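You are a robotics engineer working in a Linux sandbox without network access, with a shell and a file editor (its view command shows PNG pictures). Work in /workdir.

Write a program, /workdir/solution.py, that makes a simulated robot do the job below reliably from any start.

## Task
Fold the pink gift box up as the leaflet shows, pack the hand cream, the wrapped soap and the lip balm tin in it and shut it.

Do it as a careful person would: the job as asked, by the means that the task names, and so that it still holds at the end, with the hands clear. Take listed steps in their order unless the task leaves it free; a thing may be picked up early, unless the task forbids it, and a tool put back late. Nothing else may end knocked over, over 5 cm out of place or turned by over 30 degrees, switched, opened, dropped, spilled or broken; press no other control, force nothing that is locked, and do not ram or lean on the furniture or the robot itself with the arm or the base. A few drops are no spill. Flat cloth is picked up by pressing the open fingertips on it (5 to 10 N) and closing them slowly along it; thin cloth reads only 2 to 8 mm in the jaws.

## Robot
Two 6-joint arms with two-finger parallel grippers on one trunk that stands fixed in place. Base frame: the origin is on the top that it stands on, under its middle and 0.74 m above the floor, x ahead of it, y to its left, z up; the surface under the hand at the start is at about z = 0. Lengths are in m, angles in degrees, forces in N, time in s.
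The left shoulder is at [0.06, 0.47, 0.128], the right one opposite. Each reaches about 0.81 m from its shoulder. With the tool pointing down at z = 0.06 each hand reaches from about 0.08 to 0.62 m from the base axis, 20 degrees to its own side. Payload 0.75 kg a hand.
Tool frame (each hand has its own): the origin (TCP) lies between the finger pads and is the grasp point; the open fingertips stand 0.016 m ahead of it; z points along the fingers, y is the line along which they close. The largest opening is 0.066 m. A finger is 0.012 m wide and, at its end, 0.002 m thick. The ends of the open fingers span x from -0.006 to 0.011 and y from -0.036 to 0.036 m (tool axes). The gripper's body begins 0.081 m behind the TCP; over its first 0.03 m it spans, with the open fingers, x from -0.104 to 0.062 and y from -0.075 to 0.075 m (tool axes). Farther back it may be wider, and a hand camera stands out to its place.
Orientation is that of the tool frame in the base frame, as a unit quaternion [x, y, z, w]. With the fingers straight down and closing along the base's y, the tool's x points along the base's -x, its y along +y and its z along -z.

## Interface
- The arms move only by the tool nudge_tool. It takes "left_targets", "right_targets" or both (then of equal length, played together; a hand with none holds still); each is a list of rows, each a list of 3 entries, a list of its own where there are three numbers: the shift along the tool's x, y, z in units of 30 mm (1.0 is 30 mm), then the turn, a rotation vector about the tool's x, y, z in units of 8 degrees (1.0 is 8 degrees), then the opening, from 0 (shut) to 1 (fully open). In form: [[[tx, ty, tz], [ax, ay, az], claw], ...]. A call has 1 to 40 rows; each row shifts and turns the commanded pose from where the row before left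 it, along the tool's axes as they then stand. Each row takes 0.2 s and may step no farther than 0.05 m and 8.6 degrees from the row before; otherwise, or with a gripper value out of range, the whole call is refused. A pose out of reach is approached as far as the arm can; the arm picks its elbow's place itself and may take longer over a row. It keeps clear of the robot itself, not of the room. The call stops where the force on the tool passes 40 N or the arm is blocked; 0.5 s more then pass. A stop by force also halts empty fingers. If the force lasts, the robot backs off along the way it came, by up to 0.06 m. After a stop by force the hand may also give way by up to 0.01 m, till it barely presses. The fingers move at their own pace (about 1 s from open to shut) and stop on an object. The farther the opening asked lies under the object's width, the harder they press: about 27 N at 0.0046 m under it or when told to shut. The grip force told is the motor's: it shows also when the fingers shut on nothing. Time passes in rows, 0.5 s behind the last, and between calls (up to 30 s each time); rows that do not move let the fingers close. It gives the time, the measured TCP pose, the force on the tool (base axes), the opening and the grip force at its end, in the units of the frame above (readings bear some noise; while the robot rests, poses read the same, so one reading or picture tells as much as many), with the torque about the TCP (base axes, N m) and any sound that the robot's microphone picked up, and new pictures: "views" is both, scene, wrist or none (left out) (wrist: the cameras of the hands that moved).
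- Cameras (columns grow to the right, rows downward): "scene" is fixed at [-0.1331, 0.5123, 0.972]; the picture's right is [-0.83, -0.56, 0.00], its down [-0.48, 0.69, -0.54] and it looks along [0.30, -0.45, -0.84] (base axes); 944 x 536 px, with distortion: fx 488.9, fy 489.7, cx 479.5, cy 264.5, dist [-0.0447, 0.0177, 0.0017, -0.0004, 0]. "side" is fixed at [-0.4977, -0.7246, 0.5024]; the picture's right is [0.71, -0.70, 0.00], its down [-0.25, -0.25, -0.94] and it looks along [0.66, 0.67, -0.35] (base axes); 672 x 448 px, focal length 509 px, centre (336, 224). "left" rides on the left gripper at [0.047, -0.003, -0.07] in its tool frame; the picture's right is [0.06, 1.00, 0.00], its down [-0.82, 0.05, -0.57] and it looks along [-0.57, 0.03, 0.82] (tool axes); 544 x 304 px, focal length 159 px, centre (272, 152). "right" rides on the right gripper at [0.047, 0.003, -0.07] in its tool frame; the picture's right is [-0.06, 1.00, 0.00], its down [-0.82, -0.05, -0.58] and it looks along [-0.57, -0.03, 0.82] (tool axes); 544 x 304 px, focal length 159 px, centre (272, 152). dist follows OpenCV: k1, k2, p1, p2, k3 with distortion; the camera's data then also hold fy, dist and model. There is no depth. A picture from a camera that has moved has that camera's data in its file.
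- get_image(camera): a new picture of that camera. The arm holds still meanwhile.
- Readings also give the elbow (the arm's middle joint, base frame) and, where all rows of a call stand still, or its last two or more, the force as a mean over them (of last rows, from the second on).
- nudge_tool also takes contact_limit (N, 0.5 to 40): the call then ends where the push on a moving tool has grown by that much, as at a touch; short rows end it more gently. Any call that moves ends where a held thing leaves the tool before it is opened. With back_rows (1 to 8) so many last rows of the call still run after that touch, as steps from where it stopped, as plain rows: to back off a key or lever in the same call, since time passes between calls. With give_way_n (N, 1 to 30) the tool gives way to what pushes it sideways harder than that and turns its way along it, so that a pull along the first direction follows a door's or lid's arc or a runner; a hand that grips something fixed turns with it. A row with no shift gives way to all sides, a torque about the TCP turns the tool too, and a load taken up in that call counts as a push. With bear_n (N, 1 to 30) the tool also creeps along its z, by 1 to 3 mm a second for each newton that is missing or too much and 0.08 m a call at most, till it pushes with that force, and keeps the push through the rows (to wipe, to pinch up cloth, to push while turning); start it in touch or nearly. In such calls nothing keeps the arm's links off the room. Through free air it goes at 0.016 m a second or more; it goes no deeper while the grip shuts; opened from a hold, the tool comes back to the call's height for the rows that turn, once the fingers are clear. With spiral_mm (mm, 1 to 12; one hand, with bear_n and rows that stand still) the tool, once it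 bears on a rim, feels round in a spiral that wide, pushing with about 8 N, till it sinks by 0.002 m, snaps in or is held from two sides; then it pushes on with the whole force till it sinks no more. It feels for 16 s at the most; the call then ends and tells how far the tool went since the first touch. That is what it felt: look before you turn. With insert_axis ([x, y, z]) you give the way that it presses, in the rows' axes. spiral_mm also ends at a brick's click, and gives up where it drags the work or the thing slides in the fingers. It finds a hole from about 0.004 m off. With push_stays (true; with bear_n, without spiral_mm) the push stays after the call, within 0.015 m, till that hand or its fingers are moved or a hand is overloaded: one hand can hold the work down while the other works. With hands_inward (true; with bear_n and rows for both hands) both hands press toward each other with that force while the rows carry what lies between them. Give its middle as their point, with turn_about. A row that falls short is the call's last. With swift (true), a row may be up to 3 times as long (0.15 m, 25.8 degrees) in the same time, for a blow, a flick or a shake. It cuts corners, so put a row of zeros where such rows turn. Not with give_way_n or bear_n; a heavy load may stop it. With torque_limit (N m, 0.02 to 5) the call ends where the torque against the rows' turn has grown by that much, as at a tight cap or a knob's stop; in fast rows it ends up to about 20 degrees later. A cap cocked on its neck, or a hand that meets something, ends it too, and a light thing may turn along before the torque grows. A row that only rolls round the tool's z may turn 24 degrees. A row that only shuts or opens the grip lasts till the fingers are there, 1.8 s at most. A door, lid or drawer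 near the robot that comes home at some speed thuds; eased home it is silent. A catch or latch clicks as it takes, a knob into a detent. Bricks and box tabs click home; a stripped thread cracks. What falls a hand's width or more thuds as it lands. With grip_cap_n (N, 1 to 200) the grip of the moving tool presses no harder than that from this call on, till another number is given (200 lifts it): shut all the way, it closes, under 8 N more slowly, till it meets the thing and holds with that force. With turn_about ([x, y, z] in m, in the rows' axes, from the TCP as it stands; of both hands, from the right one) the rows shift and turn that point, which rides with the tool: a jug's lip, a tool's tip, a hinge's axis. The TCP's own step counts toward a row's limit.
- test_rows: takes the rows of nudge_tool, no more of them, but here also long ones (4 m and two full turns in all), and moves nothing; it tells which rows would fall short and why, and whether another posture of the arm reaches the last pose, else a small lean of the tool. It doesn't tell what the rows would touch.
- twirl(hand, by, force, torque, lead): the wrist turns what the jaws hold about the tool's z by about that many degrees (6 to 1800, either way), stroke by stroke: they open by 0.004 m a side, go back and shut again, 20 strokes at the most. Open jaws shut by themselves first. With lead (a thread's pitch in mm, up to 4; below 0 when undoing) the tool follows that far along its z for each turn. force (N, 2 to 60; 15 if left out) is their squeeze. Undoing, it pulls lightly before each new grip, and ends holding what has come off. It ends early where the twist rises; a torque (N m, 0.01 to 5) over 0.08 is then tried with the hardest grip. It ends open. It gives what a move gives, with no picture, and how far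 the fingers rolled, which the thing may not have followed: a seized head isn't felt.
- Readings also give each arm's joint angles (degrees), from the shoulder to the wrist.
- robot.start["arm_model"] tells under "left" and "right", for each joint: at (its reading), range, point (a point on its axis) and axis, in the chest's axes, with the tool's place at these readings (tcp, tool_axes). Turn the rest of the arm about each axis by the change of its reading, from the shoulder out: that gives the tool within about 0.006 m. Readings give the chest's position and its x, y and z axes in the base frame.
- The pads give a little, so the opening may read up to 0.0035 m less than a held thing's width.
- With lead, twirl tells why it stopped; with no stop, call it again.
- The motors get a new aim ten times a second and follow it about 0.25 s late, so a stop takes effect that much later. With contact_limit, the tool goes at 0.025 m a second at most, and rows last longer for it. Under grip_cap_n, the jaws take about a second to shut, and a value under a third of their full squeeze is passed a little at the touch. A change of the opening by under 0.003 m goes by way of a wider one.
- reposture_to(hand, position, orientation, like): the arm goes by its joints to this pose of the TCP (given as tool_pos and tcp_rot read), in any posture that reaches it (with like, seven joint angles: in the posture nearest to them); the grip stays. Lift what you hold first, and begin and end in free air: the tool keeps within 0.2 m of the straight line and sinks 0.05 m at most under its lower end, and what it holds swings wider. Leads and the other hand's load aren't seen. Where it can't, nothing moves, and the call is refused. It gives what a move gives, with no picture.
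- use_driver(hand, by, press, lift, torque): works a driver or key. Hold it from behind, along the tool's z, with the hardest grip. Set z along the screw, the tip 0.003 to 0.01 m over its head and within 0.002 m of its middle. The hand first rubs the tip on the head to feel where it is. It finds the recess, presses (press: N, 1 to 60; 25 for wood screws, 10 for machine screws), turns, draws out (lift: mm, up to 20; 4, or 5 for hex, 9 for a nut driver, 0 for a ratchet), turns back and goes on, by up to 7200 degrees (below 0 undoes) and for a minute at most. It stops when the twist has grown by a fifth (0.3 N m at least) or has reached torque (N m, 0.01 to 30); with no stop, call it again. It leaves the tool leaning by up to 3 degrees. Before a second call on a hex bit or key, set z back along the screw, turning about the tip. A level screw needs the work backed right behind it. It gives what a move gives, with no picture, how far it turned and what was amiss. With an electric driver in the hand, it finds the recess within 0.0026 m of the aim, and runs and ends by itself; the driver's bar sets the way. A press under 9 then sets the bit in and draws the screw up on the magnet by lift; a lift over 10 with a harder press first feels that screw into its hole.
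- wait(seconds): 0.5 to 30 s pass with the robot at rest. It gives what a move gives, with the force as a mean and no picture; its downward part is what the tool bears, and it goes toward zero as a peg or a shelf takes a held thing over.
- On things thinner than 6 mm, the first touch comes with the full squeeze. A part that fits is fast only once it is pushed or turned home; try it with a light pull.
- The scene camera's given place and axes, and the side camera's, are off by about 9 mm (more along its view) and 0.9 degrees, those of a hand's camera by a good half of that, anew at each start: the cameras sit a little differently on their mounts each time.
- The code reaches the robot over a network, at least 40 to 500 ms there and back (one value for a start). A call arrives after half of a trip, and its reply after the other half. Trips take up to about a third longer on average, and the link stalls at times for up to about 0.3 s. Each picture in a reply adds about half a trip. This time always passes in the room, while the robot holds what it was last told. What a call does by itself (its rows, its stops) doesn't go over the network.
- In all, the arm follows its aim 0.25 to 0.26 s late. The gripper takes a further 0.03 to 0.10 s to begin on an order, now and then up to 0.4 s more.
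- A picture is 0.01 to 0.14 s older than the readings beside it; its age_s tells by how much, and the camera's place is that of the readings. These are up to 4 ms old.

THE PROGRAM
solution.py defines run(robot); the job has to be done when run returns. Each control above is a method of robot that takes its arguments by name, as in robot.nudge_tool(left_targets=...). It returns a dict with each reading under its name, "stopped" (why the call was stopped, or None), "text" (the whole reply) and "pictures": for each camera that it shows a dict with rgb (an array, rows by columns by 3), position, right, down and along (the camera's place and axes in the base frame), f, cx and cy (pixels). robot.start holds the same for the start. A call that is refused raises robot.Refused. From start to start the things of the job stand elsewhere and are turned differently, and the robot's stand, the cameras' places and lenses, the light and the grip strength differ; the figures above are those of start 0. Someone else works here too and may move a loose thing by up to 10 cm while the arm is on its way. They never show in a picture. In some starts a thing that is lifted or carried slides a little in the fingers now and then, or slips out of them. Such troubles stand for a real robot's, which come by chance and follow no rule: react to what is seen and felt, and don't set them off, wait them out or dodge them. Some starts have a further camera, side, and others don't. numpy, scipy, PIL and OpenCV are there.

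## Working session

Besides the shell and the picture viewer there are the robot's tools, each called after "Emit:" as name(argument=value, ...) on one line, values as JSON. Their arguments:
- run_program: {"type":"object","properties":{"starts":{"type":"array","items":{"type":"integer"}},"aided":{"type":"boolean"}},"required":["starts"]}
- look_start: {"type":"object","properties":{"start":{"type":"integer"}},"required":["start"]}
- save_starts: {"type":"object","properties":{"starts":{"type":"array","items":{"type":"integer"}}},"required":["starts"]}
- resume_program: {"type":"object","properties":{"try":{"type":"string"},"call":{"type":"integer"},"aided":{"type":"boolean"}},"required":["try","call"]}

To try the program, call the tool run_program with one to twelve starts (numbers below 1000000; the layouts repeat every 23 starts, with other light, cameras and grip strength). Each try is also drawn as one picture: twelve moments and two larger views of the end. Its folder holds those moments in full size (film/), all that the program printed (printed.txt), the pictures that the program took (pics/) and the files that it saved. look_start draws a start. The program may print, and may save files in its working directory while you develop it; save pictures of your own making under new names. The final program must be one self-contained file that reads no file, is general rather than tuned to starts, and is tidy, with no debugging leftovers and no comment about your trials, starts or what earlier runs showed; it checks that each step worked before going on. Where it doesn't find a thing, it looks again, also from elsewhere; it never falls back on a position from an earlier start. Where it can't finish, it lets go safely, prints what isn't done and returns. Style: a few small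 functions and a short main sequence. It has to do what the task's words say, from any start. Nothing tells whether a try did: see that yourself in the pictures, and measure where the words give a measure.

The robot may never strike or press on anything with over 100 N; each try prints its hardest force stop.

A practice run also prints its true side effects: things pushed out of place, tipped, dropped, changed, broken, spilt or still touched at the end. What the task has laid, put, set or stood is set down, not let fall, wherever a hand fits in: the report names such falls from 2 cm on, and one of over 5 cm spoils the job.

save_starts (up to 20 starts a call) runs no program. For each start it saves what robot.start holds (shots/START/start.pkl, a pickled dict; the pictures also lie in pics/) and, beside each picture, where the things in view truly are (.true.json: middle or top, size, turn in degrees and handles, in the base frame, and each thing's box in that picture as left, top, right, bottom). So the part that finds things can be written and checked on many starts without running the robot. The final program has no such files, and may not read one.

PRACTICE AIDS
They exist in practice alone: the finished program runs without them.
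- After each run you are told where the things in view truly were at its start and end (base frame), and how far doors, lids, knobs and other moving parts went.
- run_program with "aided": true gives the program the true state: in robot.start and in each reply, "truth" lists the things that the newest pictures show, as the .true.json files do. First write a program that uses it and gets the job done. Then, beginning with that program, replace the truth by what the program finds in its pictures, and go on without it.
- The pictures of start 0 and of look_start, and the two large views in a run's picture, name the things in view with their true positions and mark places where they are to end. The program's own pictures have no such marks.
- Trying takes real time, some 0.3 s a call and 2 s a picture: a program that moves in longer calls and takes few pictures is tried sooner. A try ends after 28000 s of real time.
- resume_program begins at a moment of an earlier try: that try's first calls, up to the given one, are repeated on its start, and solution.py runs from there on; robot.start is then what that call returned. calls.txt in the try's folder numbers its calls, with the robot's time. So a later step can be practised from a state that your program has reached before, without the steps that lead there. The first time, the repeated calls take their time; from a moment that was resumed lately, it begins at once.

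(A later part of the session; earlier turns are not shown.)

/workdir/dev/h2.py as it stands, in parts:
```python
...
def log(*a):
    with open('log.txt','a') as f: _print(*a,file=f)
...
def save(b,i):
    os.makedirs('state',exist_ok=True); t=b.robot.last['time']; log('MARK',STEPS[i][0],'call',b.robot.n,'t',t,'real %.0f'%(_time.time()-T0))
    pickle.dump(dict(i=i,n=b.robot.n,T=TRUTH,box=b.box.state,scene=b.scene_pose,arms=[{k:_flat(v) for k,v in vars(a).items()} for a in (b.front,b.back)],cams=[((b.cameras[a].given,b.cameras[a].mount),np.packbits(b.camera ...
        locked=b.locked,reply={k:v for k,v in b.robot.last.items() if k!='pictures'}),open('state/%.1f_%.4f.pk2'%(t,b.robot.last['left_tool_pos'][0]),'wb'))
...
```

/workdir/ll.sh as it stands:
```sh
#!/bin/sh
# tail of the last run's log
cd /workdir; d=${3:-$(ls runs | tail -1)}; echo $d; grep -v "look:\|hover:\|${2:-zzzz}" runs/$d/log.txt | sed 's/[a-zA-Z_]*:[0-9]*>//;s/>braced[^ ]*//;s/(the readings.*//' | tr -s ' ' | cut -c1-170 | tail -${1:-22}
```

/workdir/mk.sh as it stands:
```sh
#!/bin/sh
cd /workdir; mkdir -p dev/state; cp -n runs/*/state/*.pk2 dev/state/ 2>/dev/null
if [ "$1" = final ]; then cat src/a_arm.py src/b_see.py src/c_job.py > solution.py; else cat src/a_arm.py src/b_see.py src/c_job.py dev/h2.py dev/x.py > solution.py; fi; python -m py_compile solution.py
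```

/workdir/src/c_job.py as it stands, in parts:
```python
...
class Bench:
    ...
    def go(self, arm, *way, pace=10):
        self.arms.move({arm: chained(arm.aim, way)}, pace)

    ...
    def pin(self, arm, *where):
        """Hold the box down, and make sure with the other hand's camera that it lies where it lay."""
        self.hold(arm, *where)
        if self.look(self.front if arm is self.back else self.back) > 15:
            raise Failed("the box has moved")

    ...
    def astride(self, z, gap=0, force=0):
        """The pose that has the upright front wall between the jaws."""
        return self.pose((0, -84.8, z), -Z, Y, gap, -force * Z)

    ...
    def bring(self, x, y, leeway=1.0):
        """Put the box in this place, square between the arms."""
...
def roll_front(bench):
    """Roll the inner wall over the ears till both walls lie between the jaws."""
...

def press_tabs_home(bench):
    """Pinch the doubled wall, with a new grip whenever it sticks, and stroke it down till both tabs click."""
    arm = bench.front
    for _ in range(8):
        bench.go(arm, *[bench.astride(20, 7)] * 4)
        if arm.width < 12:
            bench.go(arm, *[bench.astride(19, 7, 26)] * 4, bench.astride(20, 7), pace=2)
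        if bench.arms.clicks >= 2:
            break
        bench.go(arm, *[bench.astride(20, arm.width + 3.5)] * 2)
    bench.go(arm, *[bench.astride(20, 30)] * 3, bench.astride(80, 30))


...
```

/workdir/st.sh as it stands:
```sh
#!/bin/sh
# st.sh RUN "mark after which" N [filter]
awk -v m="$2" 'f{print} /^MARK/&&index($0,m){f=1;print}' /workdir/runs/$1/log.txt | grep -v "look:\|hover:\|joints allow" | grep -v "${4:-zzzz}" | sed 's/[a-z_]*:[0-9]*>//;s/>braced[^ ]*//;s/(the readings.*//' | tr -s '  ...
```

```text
truly, parts that move: pink gift box left lid wing turns from 90 (shut) to 0 (open) degrees: 0 at the start, 0 to 156.7 on the way, 93.2 at the end; pink gift box lid flap turns from 90 (shut) to 0 (open) degrees: 0 at the start, 0 to 138.4 on the way, 87.1 at the end; pink gift box left back ear turns from 90 (shut) to 0 (open) degrees: 0 at the start, -39.1 to 154.9 on the way, 90 at the end; pink gift box lid turns from 90 (shut) to 0 (open) degrees: 0 at the start, -1.2 to 93.9 on the way, 92.6 at the end; pink gift box inner wall turns from 90 (shut) to 0 (open) degrees: -0 at the start, -0.4 to 109.3 on the way, 98 at the end; pink gift box back wall turns from 90 (shut) to 0 (open) degrees: -0 at the start, -0.6 to 90.5 on the way, 87.6 at the end; pink gift box wall top turns from 90 (shut) to 0 (open) degrees: -0 at the start, -0.7 to 96.9 on the way, 81.1 at the end; pink gift box right lid wing turns from 90 (shut) to 0 (open) degrees: 0 at the start, 0 to 158.5 on the way, 94.3 at the end

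start 45: the program ran to its end; ended at 825 s after 319 calls; force stops 0; side effects: none; picture: runs/069_start45/film.png
truly, at the start (base frame, m): pink gift box middle [0.209, -0.114, 0.002], turned 148.0 degrees; hand cream middle [0.238, 0.252, 0.019], turned -93.0 degrees; pink gift box inside top [0.208, -0.115, 0.003], turned 148.0 degrees; wrapped soap middle [0.165, 0.256, 0.019], turned -93.0 degrees; lip balm tin middle [0.089, 0.261, 0.019], turned -93.0 degrees; pink gift box wall top middle [0.283, 0.006, 0.002], turned to -0.0 degrees (shut 90.0, open 0.0); pink gift box front wall middle [0.268, -0.018, 0.002], turned to -0.0 degrees (shut 90.0, open 0.0); pink gift box inner wall middle [0.298, 0.03, 0.002], turned to -0.0 degrees (shut 90.0, open 0.0); pink gift box left front ear middle [0.359, -0.075, 0.002], turned to -0.0 degrees (shut 90.0, open 0.0); pink gift box right front ear middle [0.177, 0.038, 0.002], turned to -0.0 degrees (shut 90.0, open 0.0); gift box leaflet middle [0.514, 0.05, 0.133], turned -86.0 degrees; pink gift box left side middle [0.3, -0.17, 0.002], turned to -0.0 degrees (shut 90.0, open 0.0); pink gift box right side middle [0.118, -0.058, 0.002], turned to -0.0 degrees (shut 90.0, open 0.0); pink gift box back wall middle [0.15, -0.209, 0.002], turned to -0.0 degrees (shut 90.0, open 0.0); pink gift box left back ear middle [0.241, -0.265, 0.002], turned to 0.0 degrees (shut 90.0, open 0.0); pink gift box right back ear middle [0.059, -0.153, 0.002], turned to 0.0 degrees (shut 90.0, open 0.0)
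truly, at the end (base frame, m): pink gift box middle [0.171, 0.005, 0.002], turned 179.0 degrees; hand cream middle [0.173, -0.032, 0.013], turned 0.0 degrees; pink gift box inside top [0.171, 0.003, 0.003], turned 179.0 degrees; wrapped soap middle [0.196, 0.041, 0.013], turned 90.0 degrees; lip balm tin middle [0.145, 0.032, 0.013], turned -3.0 degrees; gift goods board middle [0.163, 0.257, 0.005], turned -93.0 degrees; pink gift box left front ear middle [0.224, 0.088, 0.027], turned to 89.6 degrees (shut 90.0, open 0.0); pink gift box wall top middle [0.172, 0.088, 0.052], turned to 92.0 degrees (shut 90.0, open 0.0); pink gift box left back ear middle [0.223, -0.079, 0.027], turned to 89.5 degrees (shut 90.0, open 0.0); pink gift box front wall middle [0.172, 0.092, 0.027], turned to 89.5 degrees (shut 90.0, open 0.0); pink gift box inner wall middle [0.172, 0.085, 0.027], turned to 87.2 degrees (shut 90.0, open 0.0); pink gift box lid flap middle [0.172, 0.08, 0.033], turned to 87.5 degrees (shut 90.0, open 0.0); pink gift box back wall middle [0.17, -0.083, 0.027], turned to 87.5 degrees (shut 90.0, open 0.0); pink gift box right front ear middle [0.12, 0.089, 0.027], turned to 89.6 degrees (shut 90.0, open 0.0); gift box leaflet middle [0.514, 0.05, 0.133], turned -86.0 degrees; pink gift box right back ear middle [0.117, -0.078, 0.027], turned to 89.5 degrees (shut 90.0, open 0.0)
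truly, parts that move: pink gift box wall top turns from 90 (shut) to 0 (open) degrees: -0 at the start, -0.9 to 96.8 on the way, 92 at the end; pink gift box front wall turns from 90 (shut) to 0 (open) degrees: -0 at the start, -0.1 to 90 on the way, 89.5 at the end; pink gift box inner wall turns from 90 (shut) to 0 (open) degrees: -0 at the start, -0.5 to 110.9 on the way, 87.2 at the end; pink gift box left front ear turns from 90 (shut) to 0 (open) degrees: -0 at the start, -29 to 154.3 on the way, 89.6 at the end; pink gift box right front ear turns from 90 (shut) to 0 (open) degrees: -0 at the start, -75.3 to 152.2 on the way, 89.6 at the end; pink gift box left side turns from 90 (shut) to 0 (open) degrees: -0 at the start, -0 to 147.1 on the way, 89.7 at the end; pink gift box right side turns from 90 (shut) to 0 (open) degrees: -0 at the start, -0 to 159.9 on the way, 89.9 at the end; pink gift box back wall turns from 90 (shut) to 0 (open) degrees: -0 at the start, -0.5 to 90.5 on the way, 87.5 at the end
```

```bash
cd /workdir; cat > su.sh <<'E'
#!/bin/sh
# troubles in the last N runs
cd /workdir; for d in $(ls -d runs/* | tail -${1:-12}); do echo "== $d $(grep MARK $d/log.txt | tail -1 | cut -c6-50) |$(grep '^  look' $d/log.txt | tail -1 | sed 's/.*\]//')"; grep "!!\|GAVE\|   >" $d/log.txt | grep -v "click, click" | sed 's/(the readings.*//' | tr -s ' ' | cut -c1-150 | uniq; done
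E
chmod +x su.sh; ./su.sh 12
```

```text
== runs/069_start23  |
!! Trying to find the box: the left hand can't reach [240. 284. 255.] with joints [-46. -18. 10. -0. 98. -16.]
GAVE UP find the box
== runs/069_start26 take the hands away call 311 t 809.7 real 123 | BW 93/88 L 89/91 F 82/88 RS 95/90
== runs/069_start27 take the hands away call 322 t 878.1 real 131 | BW 87/88 L 91/91 F 81/88 RS 95/90
== runs/069_start30 take the hands away call 377 t 1106.3 real 16 | BW 86/88 L 102/92 F 84/88
!! Trying to shut the box: the lid doesn't stay down
== runs/069_start31 turn in the front ears call 108 t 294.4 real  | WT 66/34 IW 109/64 LS 88/79 RS 94/89
!! Trying to lock the front wall: the tabs don't click home
 > 171 stopped in row 9 (right hand): the force on the tool passed its limit at 45 N 
!! Trying to lock the front wall: stopped in row 9 (right hand): the force on the tool passed its limit at 45 N 
 > 204 stopped in row 9 (right hand): the force on the tool passed its limit at 46 N 
!! Trying to lock the front wall: stopped in row 9 (right hand): the force on the tool passed its limit at 46 N 
 > 237 stopped in row 9 (right hand): the force on the tool passed its limit at 46 N 
!! Trying to lock the front wall: stopped in row 9 (right hand): the force on the tool passed its limit at 46 N 
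 > 270 stopped in row 9 (right hand): the force on the tool passed its limit at 47 N 
!! Trying to lock the front wall: stopped in row 9 (right hand): the force on the tool passed its limit at 47 N 
 > 310 stopped in row 10 (right hand): the force on the tool passed its limit at 44 N 
!! Trying to lock the front wall: stopped in row 10 (right hand): the force on the tool passed its limit at 44 N 
GAVE UP lock the front wall
== runs/069_start32 take the hands away call 327 t 870.4 real 128 | BW 89/88 L 88/92 F 99/88 LW 125/96 RS 94/90
 > 256 stopped in row 16 (left hand): the held thing left the tool; the commanded pose is now the measured one
!! Trying to pack the soap: it is not in the hand
== runs/069_start34 take the hands away call 338 t 975.2 real 155 | BW 89/88 L 91/92 F 99/88 LS 94/90 RW 125/97
!! Trying to fold the far wing: the right wing doesn't stand up
== runs/069_start39 pack the lip balm call 285 t 728.5 real 1150 | BW 101/42 L 4/48 F 90/75 RS 95/92
!! Trying to shut the box: the lid doesn't stay down
 > 320 stopped in row 5 (right hand): the force on the tool passed its limit at 43 N 
!! Trying to shut the box: stopped in row 5 (right hand): the force on the tool passed its limit at 43 N 
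!! Trying to shut the box: the lid doesn't stay down
!! Trying to shut the box: the left hand can't reach [200. 308. 110.] with joints [-49. -23. 43. 2. 72. -34.]
!! Trying to shut the box: the left hand can't reach [232. 314. 110.] with joints [-43. -19. 40. 2. 71. -16.]
 > 406 stopped in row 7 (left hand): the force on the tool passed its limit at 56 N 
!! Trying to shut the box: stopped in row 7 (left hand): the force on the tool passed its limit at 56 N 
GAVE UP shut the box
== runs/069_start41 take the hands away call 301 t 845.3 real 126 | BW 88/87 L 91/91 F 94/89 LS 94/90 RW 124/96
== runs/069_start42 take the hands away call 473 t 1295.3 real 20 | BW 87/87 L 91/91 RS 94/90
!! Trying to fold up the near side: the right side doesn't stand up
!! Trying to shut the box: the lid doesn't stay down
== runs/069_start44 take the hands away call 306 t 825.1 real 123 | BW 86/88 L 92/93 F 81/87 RS 94/90
== runs/069_start45 take the hands away call 319 t 825.4 real 130 | BW 86/88 L 96/92 RS 95/90
```

```bash
cd /workdir && for s in 39 42 30; do grep "look" runs/069_start$s/log.txt | grep -o " F [0-9/]*" | head -1;  W=150 ./st.sh 069_start$s "lip balm" 13 "scene\|left  \|right  " | tail -9 | sed 's/shut:[0-9]*//'; echo; done; W=130 ./st.sh 069_start31 "front ears" 50 "scene\|left  \|right  \|pry\|back_off\|anchor" | sed 's/press_tabs_home//' | sed -n '7,18p;31,40p'
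```

```text
 F 90/88
 . 289  B[ 0 3 89] e[ 0.3 -0.3 -0.8] w0.0 f[1 6 3] BW=90 L=69
 . 290  F[ 0 -71 89] e[ 1.2 2.2 -2.7] w0.0 f[ 1 -5 0] F=117 L=71
 . 291  F[ 0 -76 60] e[ 1.6 3. -2.1] w0.0 f[-1 -1 1] B[ 0 -3 73] e[ 0.3 0.7 -2.9] w0.0 f[1 4 2] F=113 L=84
 . 292  F[ 0 -106 60] e[ 1.8 1.3 -2.4] w0.0 f[-1 1 -1] BW=88 F=93 L=85 box[179, -4, 2, 180, 0]
 . 293  B[ 0 -5 55] e[0.9 2.3 0. ] w0.0 f[ 0 2 17] BW=90 L=92
 . 294  F=90 soap[199, 18, 12, 90, 0] tin[142, 14, 12, -12, 0]
 . 295  B[ 0 4 125] e[-0. 0.3 -1.6] w0.0 f[-1 -3 1] BW=82 F=88 L=61 cream[171, -47, 13, 1, 0]
 . 296  
 look 301 2 err [ 4.9 -3.3 -0.7] BW 54/53 L 56/57 RS 95/90

 F 87/87
 . 379  B[ 0 3 89] e[-0.3 0.9 1.5] w0.2 f[0 3 0] BW=90 L=67
 . 380  F[ 0 -71 89] e[-1.5 -2.3 -2.1] w0.0 f[ 0 -3 -1] F=102
 . 381  F[ 0 -76 60] e[-3. -0.8 -0.2] w0.0 f[-1 -1 2] B[ 0 -3 73] e[-0.2 1.8 -0.7] w0.2 f[1 3 0] F=99 L=81
 . 382  F[ 0 -106 60] e[-2. -1. -1.1] w0.0 f[-1 2 0] BW=87 F=92 L=84 box[179, -3, 2, -180, 0] cream[178, -40, 13, 1, 0] soap[203, 25, 13, 90,
 . 383  B[ 0 -5 55] e[ 0.9 3.7 -0.4] w0.2 f[ 0 1 11] BW=90 F=90 L=92
 . 384  
 . 385  B[ 0 4 125] e[-0.6 0.1 1.1] w0.2 f[-1 -4 0] BW=87 L=90
 . 386  
 look 391 2 err [ 1.2 -4.5 -0.6] BW 87/87 L 89/90 RS 94/90

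 F 84/83
 . 310  B[ 0 3 89] e[-1.9 0.2 4.7] w0.1 f[1 2 1] BW=90 L=65
 . 311  F[ 0 -71 89] e[2.4 2. 0. ] w0.1 f[ 1 -5 0] F=105
 . 312  F[ 0 -76 60] e[1.5 2.1 1.3] w0.1 f[ 0 -1 1] B[ 0 -3 73] e[-2.2 0.8 3.4] w0.1 f[0 4 2] F=99 L=78
 . 313  F[ 0 -106 60] e[ 1.5 1.4 -0.1] w0.1 f[ 0 2 -2] F=96 tin[143, 16, 13, 0, 0]
 . 314  B[ 0 -5 55] e[-1.4 6.4 -1.2] w0.1 f[0 1 9] BW=88 F=85 LW=96 L=94
 . 315  BW=89 F=87 L=93
 . 316  B[ 0 4 125] e[-2.7 1.4 2.6] w0.1 f[ 0 -4 0] BW=88
 . 317  
 look 322 2 err [ 1.8 -2.4 0.5] BW 89/88 L 88/92 F 84/88

 . 120 roll_front:1001 F[ 0 -69 52] e[-0.6 1. 0.6] w55.4 f[0 1 4] FW=90 IW=35 WT=47
 . 121 roll_front:1002 F[ 0 -83 13] e[-1.5 5.2 5.2] w22.5 f[0 5 4] IW=63 WT=97
 . 122 :1009 F[ 0 -85 20] e[-1.3 4.4 0.7] w16.6 f[-3 5 -4] IW=88 WT=79
 . 123 :1014 F[ 0 -85 20] e[-1. 4.6 3.3] w21.4 f[-1 4 -2] IW=85
 . 124 :1009 F[ 0 -85 20] e[-1. 4. 3.7] w15.4 f[0 2 0] IW=90
 . 125 :1014 F[ 0 -85 20] e[-0.8 4.3 4.4] w18.9 f[-2 6 -2] IW=87
 . 126 :1009 F[ 0 -85 20] e[-0.9 3.5 4.9] w14.5 f[ 0 -1 0] IW=94 WT=76
 . 127 :1014 F[ 0 -85 20] e[-0.9 3.8 5.2] w19.0 f[-1 4 -2] IW=90
 . 128 :1009 F[ 0 -85 20] e[-0.8 3.7 5.4] w13.9 f[0 0 0] IW=97 WT=74
 . 129 :1014 F[ 0 -85 20] e[-0.8 4.4 5.4] w18.5 f[ 0 3 -1] IW=91
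 . 130 :1009 F[ 0 -85 20] e[-0.8 3.7 5.7] w13.8 f[0 1 0] IW=96
 . 131 :1014 F[ 0 -85 20] e[-0.7 4. 6.1] w17.2 f[ 0 4 -1] IW=92 WT=75
 . 153 roll_front:998>travel:711 F[ 0 -126 45] e[-1.1 -0.5 -0.4] w56.9 f[-1 1 2] 
 . 154 roll_front:1002 F[ 0 -83 13] e[-0.7 4.1 4.3] w42.1 f[1 3 3] FW=75 IW=104 LFE=94 LS=91 RBE=94 RFE=99 RS=92 WT=18
 . 155 :1009 F[ 0 -85 20] e[-0.2 5.9 -0.7] w41.6 f[-2 11 -8] LFE=92 box[202, -50, 2, 179, 1]
 . 156 :1014 F[ 0 -85 20] e[-0. 3.7 2.3] w44.7 f[-1 2 -2] FW=71 IW=64 LS=89 RFE=90 WT=36
 . 157 :1009 F[ 0 -85 20] e[0. 2.2 2.3] w41.6 f[-1 2 0] IW=85 WT=15
 . 158 :1014 F[ 0 -85 20] e[0. 1.7 2.6] w45.0 f[-1 3 -1] FW=69 IW=60 WT=32
 . 159 :1009 F[ 0 -85 20] e[-0.1 1.6 3.4] w40.2 f[-1 1 0] FW=72 IW=78 WT=14
 . 160 :1014 F[ 0 -85 20] e[0.1 1.9 3.7] w44.1 f[-1 1 -2] FW=70 IW=60 WT=30
 . 161 :1009 F[ 0 -85 20] e[0.1 1.6 4.2] w39.7 f[ 1 -1 0] FW=72 IW=77 WT=13
 . 162 :1014 F[ 0 -85 20] e[0.1 1.6 4.7] w44.0 f[ 0 -1 -1] FW=70 IW=60 WT=30
```

```bash
cd /workdir && cat > dev/x.py <<'E'
LAST=0
def EXTRA(b):
    arm=b.front
    b.bring(200,-55,leeway=2.5); b.pin(b.back,0,50,18); roll_front(b); save(b,4)
    for i in range(4):
        b.go(arm,*[b.astride(9,7)]*4)
        if arm.width<11.5: break
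        b.go(arm,*[b.astride(9,arm.width+3.5)]*2)
    b.go(arm,*[b.astride(9,7,26)]*4,b.astride(9,7),pace=2)
E
./mk.sh
```

```text
(no output)
```

Emit:
resume_program(try="069_start31", call=108, aided=true)

```text
start 31: the program ran to its end; ended at 353 s after 25 calls; force stops 0; side effects: gift is still touched; gift front is still touched; gift inner is still touched; picture: runs/070_start31/film.png
truly, at the start (base frame, m): pink gift box middle [0.159, -0.063, 0.002], turned -169.0 degrees; hand cream middle [0.231, 0.315, 0.019], turned -74.0 degrees; pink gift box inside top [0.159, -0.064, 0.003], turned -169.0 degrees; wrapped soap middle [0.161, 0.295, 0.019], turned -74.0 degrees; lip balm tin middle [0.088, 0.274, 0.019], turned -74.0 degrees; pink gift box left side middle [0.264, -0.042, 0.002], turned to -0.0 degrees (shut 90.0, open 0.0); pink gift box left front ear middle [0.243, 0.068, 0.002], turned to -0.0 degrees (shut 90.0, open 0.0); gift box leaflet middle [0.505, 0.035, 0.133], turned -94.0 degrees; pink gift box front wall middle [0.138, 0.048, 0.002], turned to -0.0 degrees (shut 90.0, open 0.0); pink gift box left back ear middle [0.285, -0.152, 0.002], turned to 0.0 degrees (shut 90.0, open 0.0); pink gift box wall top middle [0.133, 0.076, 0.002], turned to -0.0 degrees (shut 90.0, open 0.0); pink gift box inner wall middle [0.127, 0.104, 0.002], turned to -0.0 degrees (shut 90.0, open 0.0); pink gift box back wall middle [0.18, -0.173, 0.002], turned to -0.0 degrees (shut 90.0, open 0.0); pink gift box right side middle [0.054, -0.083, 0.002], turned to -0.0 degrees (shut 90.0, open 0.0); pink gift box right front ear middle [0.033, 0.028, 0.002], turned to -0.0 degrees (shut 90.0, open 0.0); pink gift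 box left lid wing middle [0.296, -0.263, 0.002], turned to 0.0 degrees (shut 90.0, open 0.0)
truly, at the end (base frame, m): pink gift box middle [0.203, -0.051, 0.002], turned 179.0 degrees; hand cream middle [0.231, 0.315, 0.019], turned -74.0 degrees; pink gift box inside top [0.203, -0.053, 0.004], turned 179.0 degrees; wrapped soap middle [0.161, 0.295, 0.019], turned -74.0 degrees; lip balm tin middle [0.088, 0.274, 0.019], turned -74.0 degrees; pink gift box front wall middle [0.205, 0.036, 0.028], turned to 89.6 degrees (shut 90.0, open 0.0); pink gift box inner wall middle [0.205, 0.029, 0.03], turned to 100.1 degrees (shut 90.0, open 0.0); pink gift box wall top middle [0.205, 0.032, 0.054], turned to 80.3 degrees (shut 90.0, open 0.0); pink gift box left front ear middle [0.257, 0.032, 0.028], turned to 89.6 degrees (shut 90.0, open 0.0); pink gift box right front ear middle [0.152, 0.033, 0.028], turned to 89.6 degrees (shut 90.0, open 0.0); pink gift box right back ear middle [0.149, -0.133, 0.027], turned to 90.0 degrees (shut 90.0, open 0.0); pink gift box back wall middle [0.202, -0.163, 0.002], turned to 0.6 degrees (shut 90.0, open 0.0); pink gift box left back ear middle [0.255, -0.135, 0.027], turned to 89.5 degrees (shut 90.0, open 0.0); pink gift box right side middle [0.122, -0.05, 0.028], turned to 90.0 degrees (shut 90.0, open 0.0); pink gift box left side middle [0.285, -0.052, 0.028], turned to 89.8 degrees (shut 90.0, open 0.0); pink gift box lid middle [0.2, -0.27, 0.002], turned to -0.2 degrees (shut 90.0, open 0.0)
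truly, parts that move: pink gift box left side turns from 90 (shut) to 0 (open) degrees: -0 at the start, -0 to 149.2 on the way, 89.8 at the end; pink gift box left front ear turns from 90 (shut) to 0 (open) degrees: -0 at the start, -38.1 to 152.3 on the way, 89.6 at the end; pink gift box front wall turns from 90 (shut) to 0 (open) degrees: -0 at the start, -0.1 to 90 on the way, 89.6 at the end; pink gift box left back ear turns from 90 (shut) to 0 (open) degrees: 0 at the start, -38 to 151.1 on the way, 89.5 at the end; pink gift box wall top turns from 90 (shut) to 0 (open) degrees: -0 at the start, -0 to 96.6 on the way, 80.3 at the end; pink gift box inner wall turns from 90 (shut) to 0 (open) degrees: -0 at the start, -0.3 to 109.5 on the way, 100.1 at the end; pink gift box back wall turns from 90 (shut) to 0 (open) degrees: -0 at the start, -0.3 to 0.6 on the way, 0.6 at the end; pink gift box right side turns from 90 (shut) to 0 (open) degrees: -0 at the start, -0 to 159 on the way, 90 at the end
```

```bash
cd /workdir && ./ll.sh 11; grep -h "press_tabs_home:1009" runs/069_start{26,27,30,32,34,39,41,42,44,45}/log.txt | grep -o " w[0-9.]*" | tr -d '\n'; echo; grep "^  \. 17[01] " runs/069_start31/log.txt | cut -c1-170
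```

```text
070_start31
 . 125 roll_front:1002 F[ 0 -83 13] e[-1.5 5.7 4.8] w23.0 f[0 3 4] IW=63 WT=97
MARK turn in the front ears call 125 t 336.2 real 80
 . 126 EXTRA:1317 F[ 0 -85 9] e[-1.4 6.8 9.2] w20.9 f[-1 5 15] IW=71 WT=91
 . 127 EXTRA:1319 F[ 0 -85 9] e[-0.9 6.6 4.8] w26.3 f[-2 8 5] IW=69 WT=92
 . 128 EXTRA:1317 F[ 0 -85 9] e[-0.8 7. 4.7] w20.2 f[-1 2 8] IW=79 WT=86
 . 129 EXTRA:1319 F[ 0 -85 9] e[-0.6 5.7 3.3] w24.4 f[-1 6 6] 
 . 130 EXTRA:1317 F[ 0 -85 9] e[-0.6 5.5 3.2] w17.4 f[0 1 8] IW=91 WT=78
 . 131 EXTRA:1319 F[ 0 -85 9] e[-0.2 4.3 1.8] w22.4 f[-1 6 4] IW=88 WT=80
 . 132 EXTRA:1317 F[ 0 -85 9] e[-0.2 1.1 1.2] w8.7 f[-1 0 5] IW=110 WT=71
 . 133 EXTRA:1320 F[ 0 -85 9] e[ 0.2 1.3 -2.3] w8.7 f[-1 0 -7] IW=100 WT=80
 > 133 heard: click, click
 w8.4 w8.3 w17.0 w15.5 w14.6 w14.1 w13.5 w8.4 w8.4 w16.4 w14.1 w13.9 w13.2 w11.2 w8.6 w14.5 w13.6 w9.6 w8.8 w8.3 w8.7 w8.8 w16.0 w14.2 w8.8 w8.6 w8.3
  . 170 lock_front:1030>press_tabs_home:1014   F[  0 -85  20] e[0.2 2.7 6.9] w43.5 f[ 0  1 -1] FW=71 IW=60 WT=27
  . 171 lock_front:1030>press_tabs_home:1015   F[  0 -85  80] e[ -0.2  -0.4 -34.8] w39.3 f[ 1 -1  1] BW=6 FW=62 IW=76 RBE=96 RS=88 WT=16 box[203, -52, 12, 179, 6]
```

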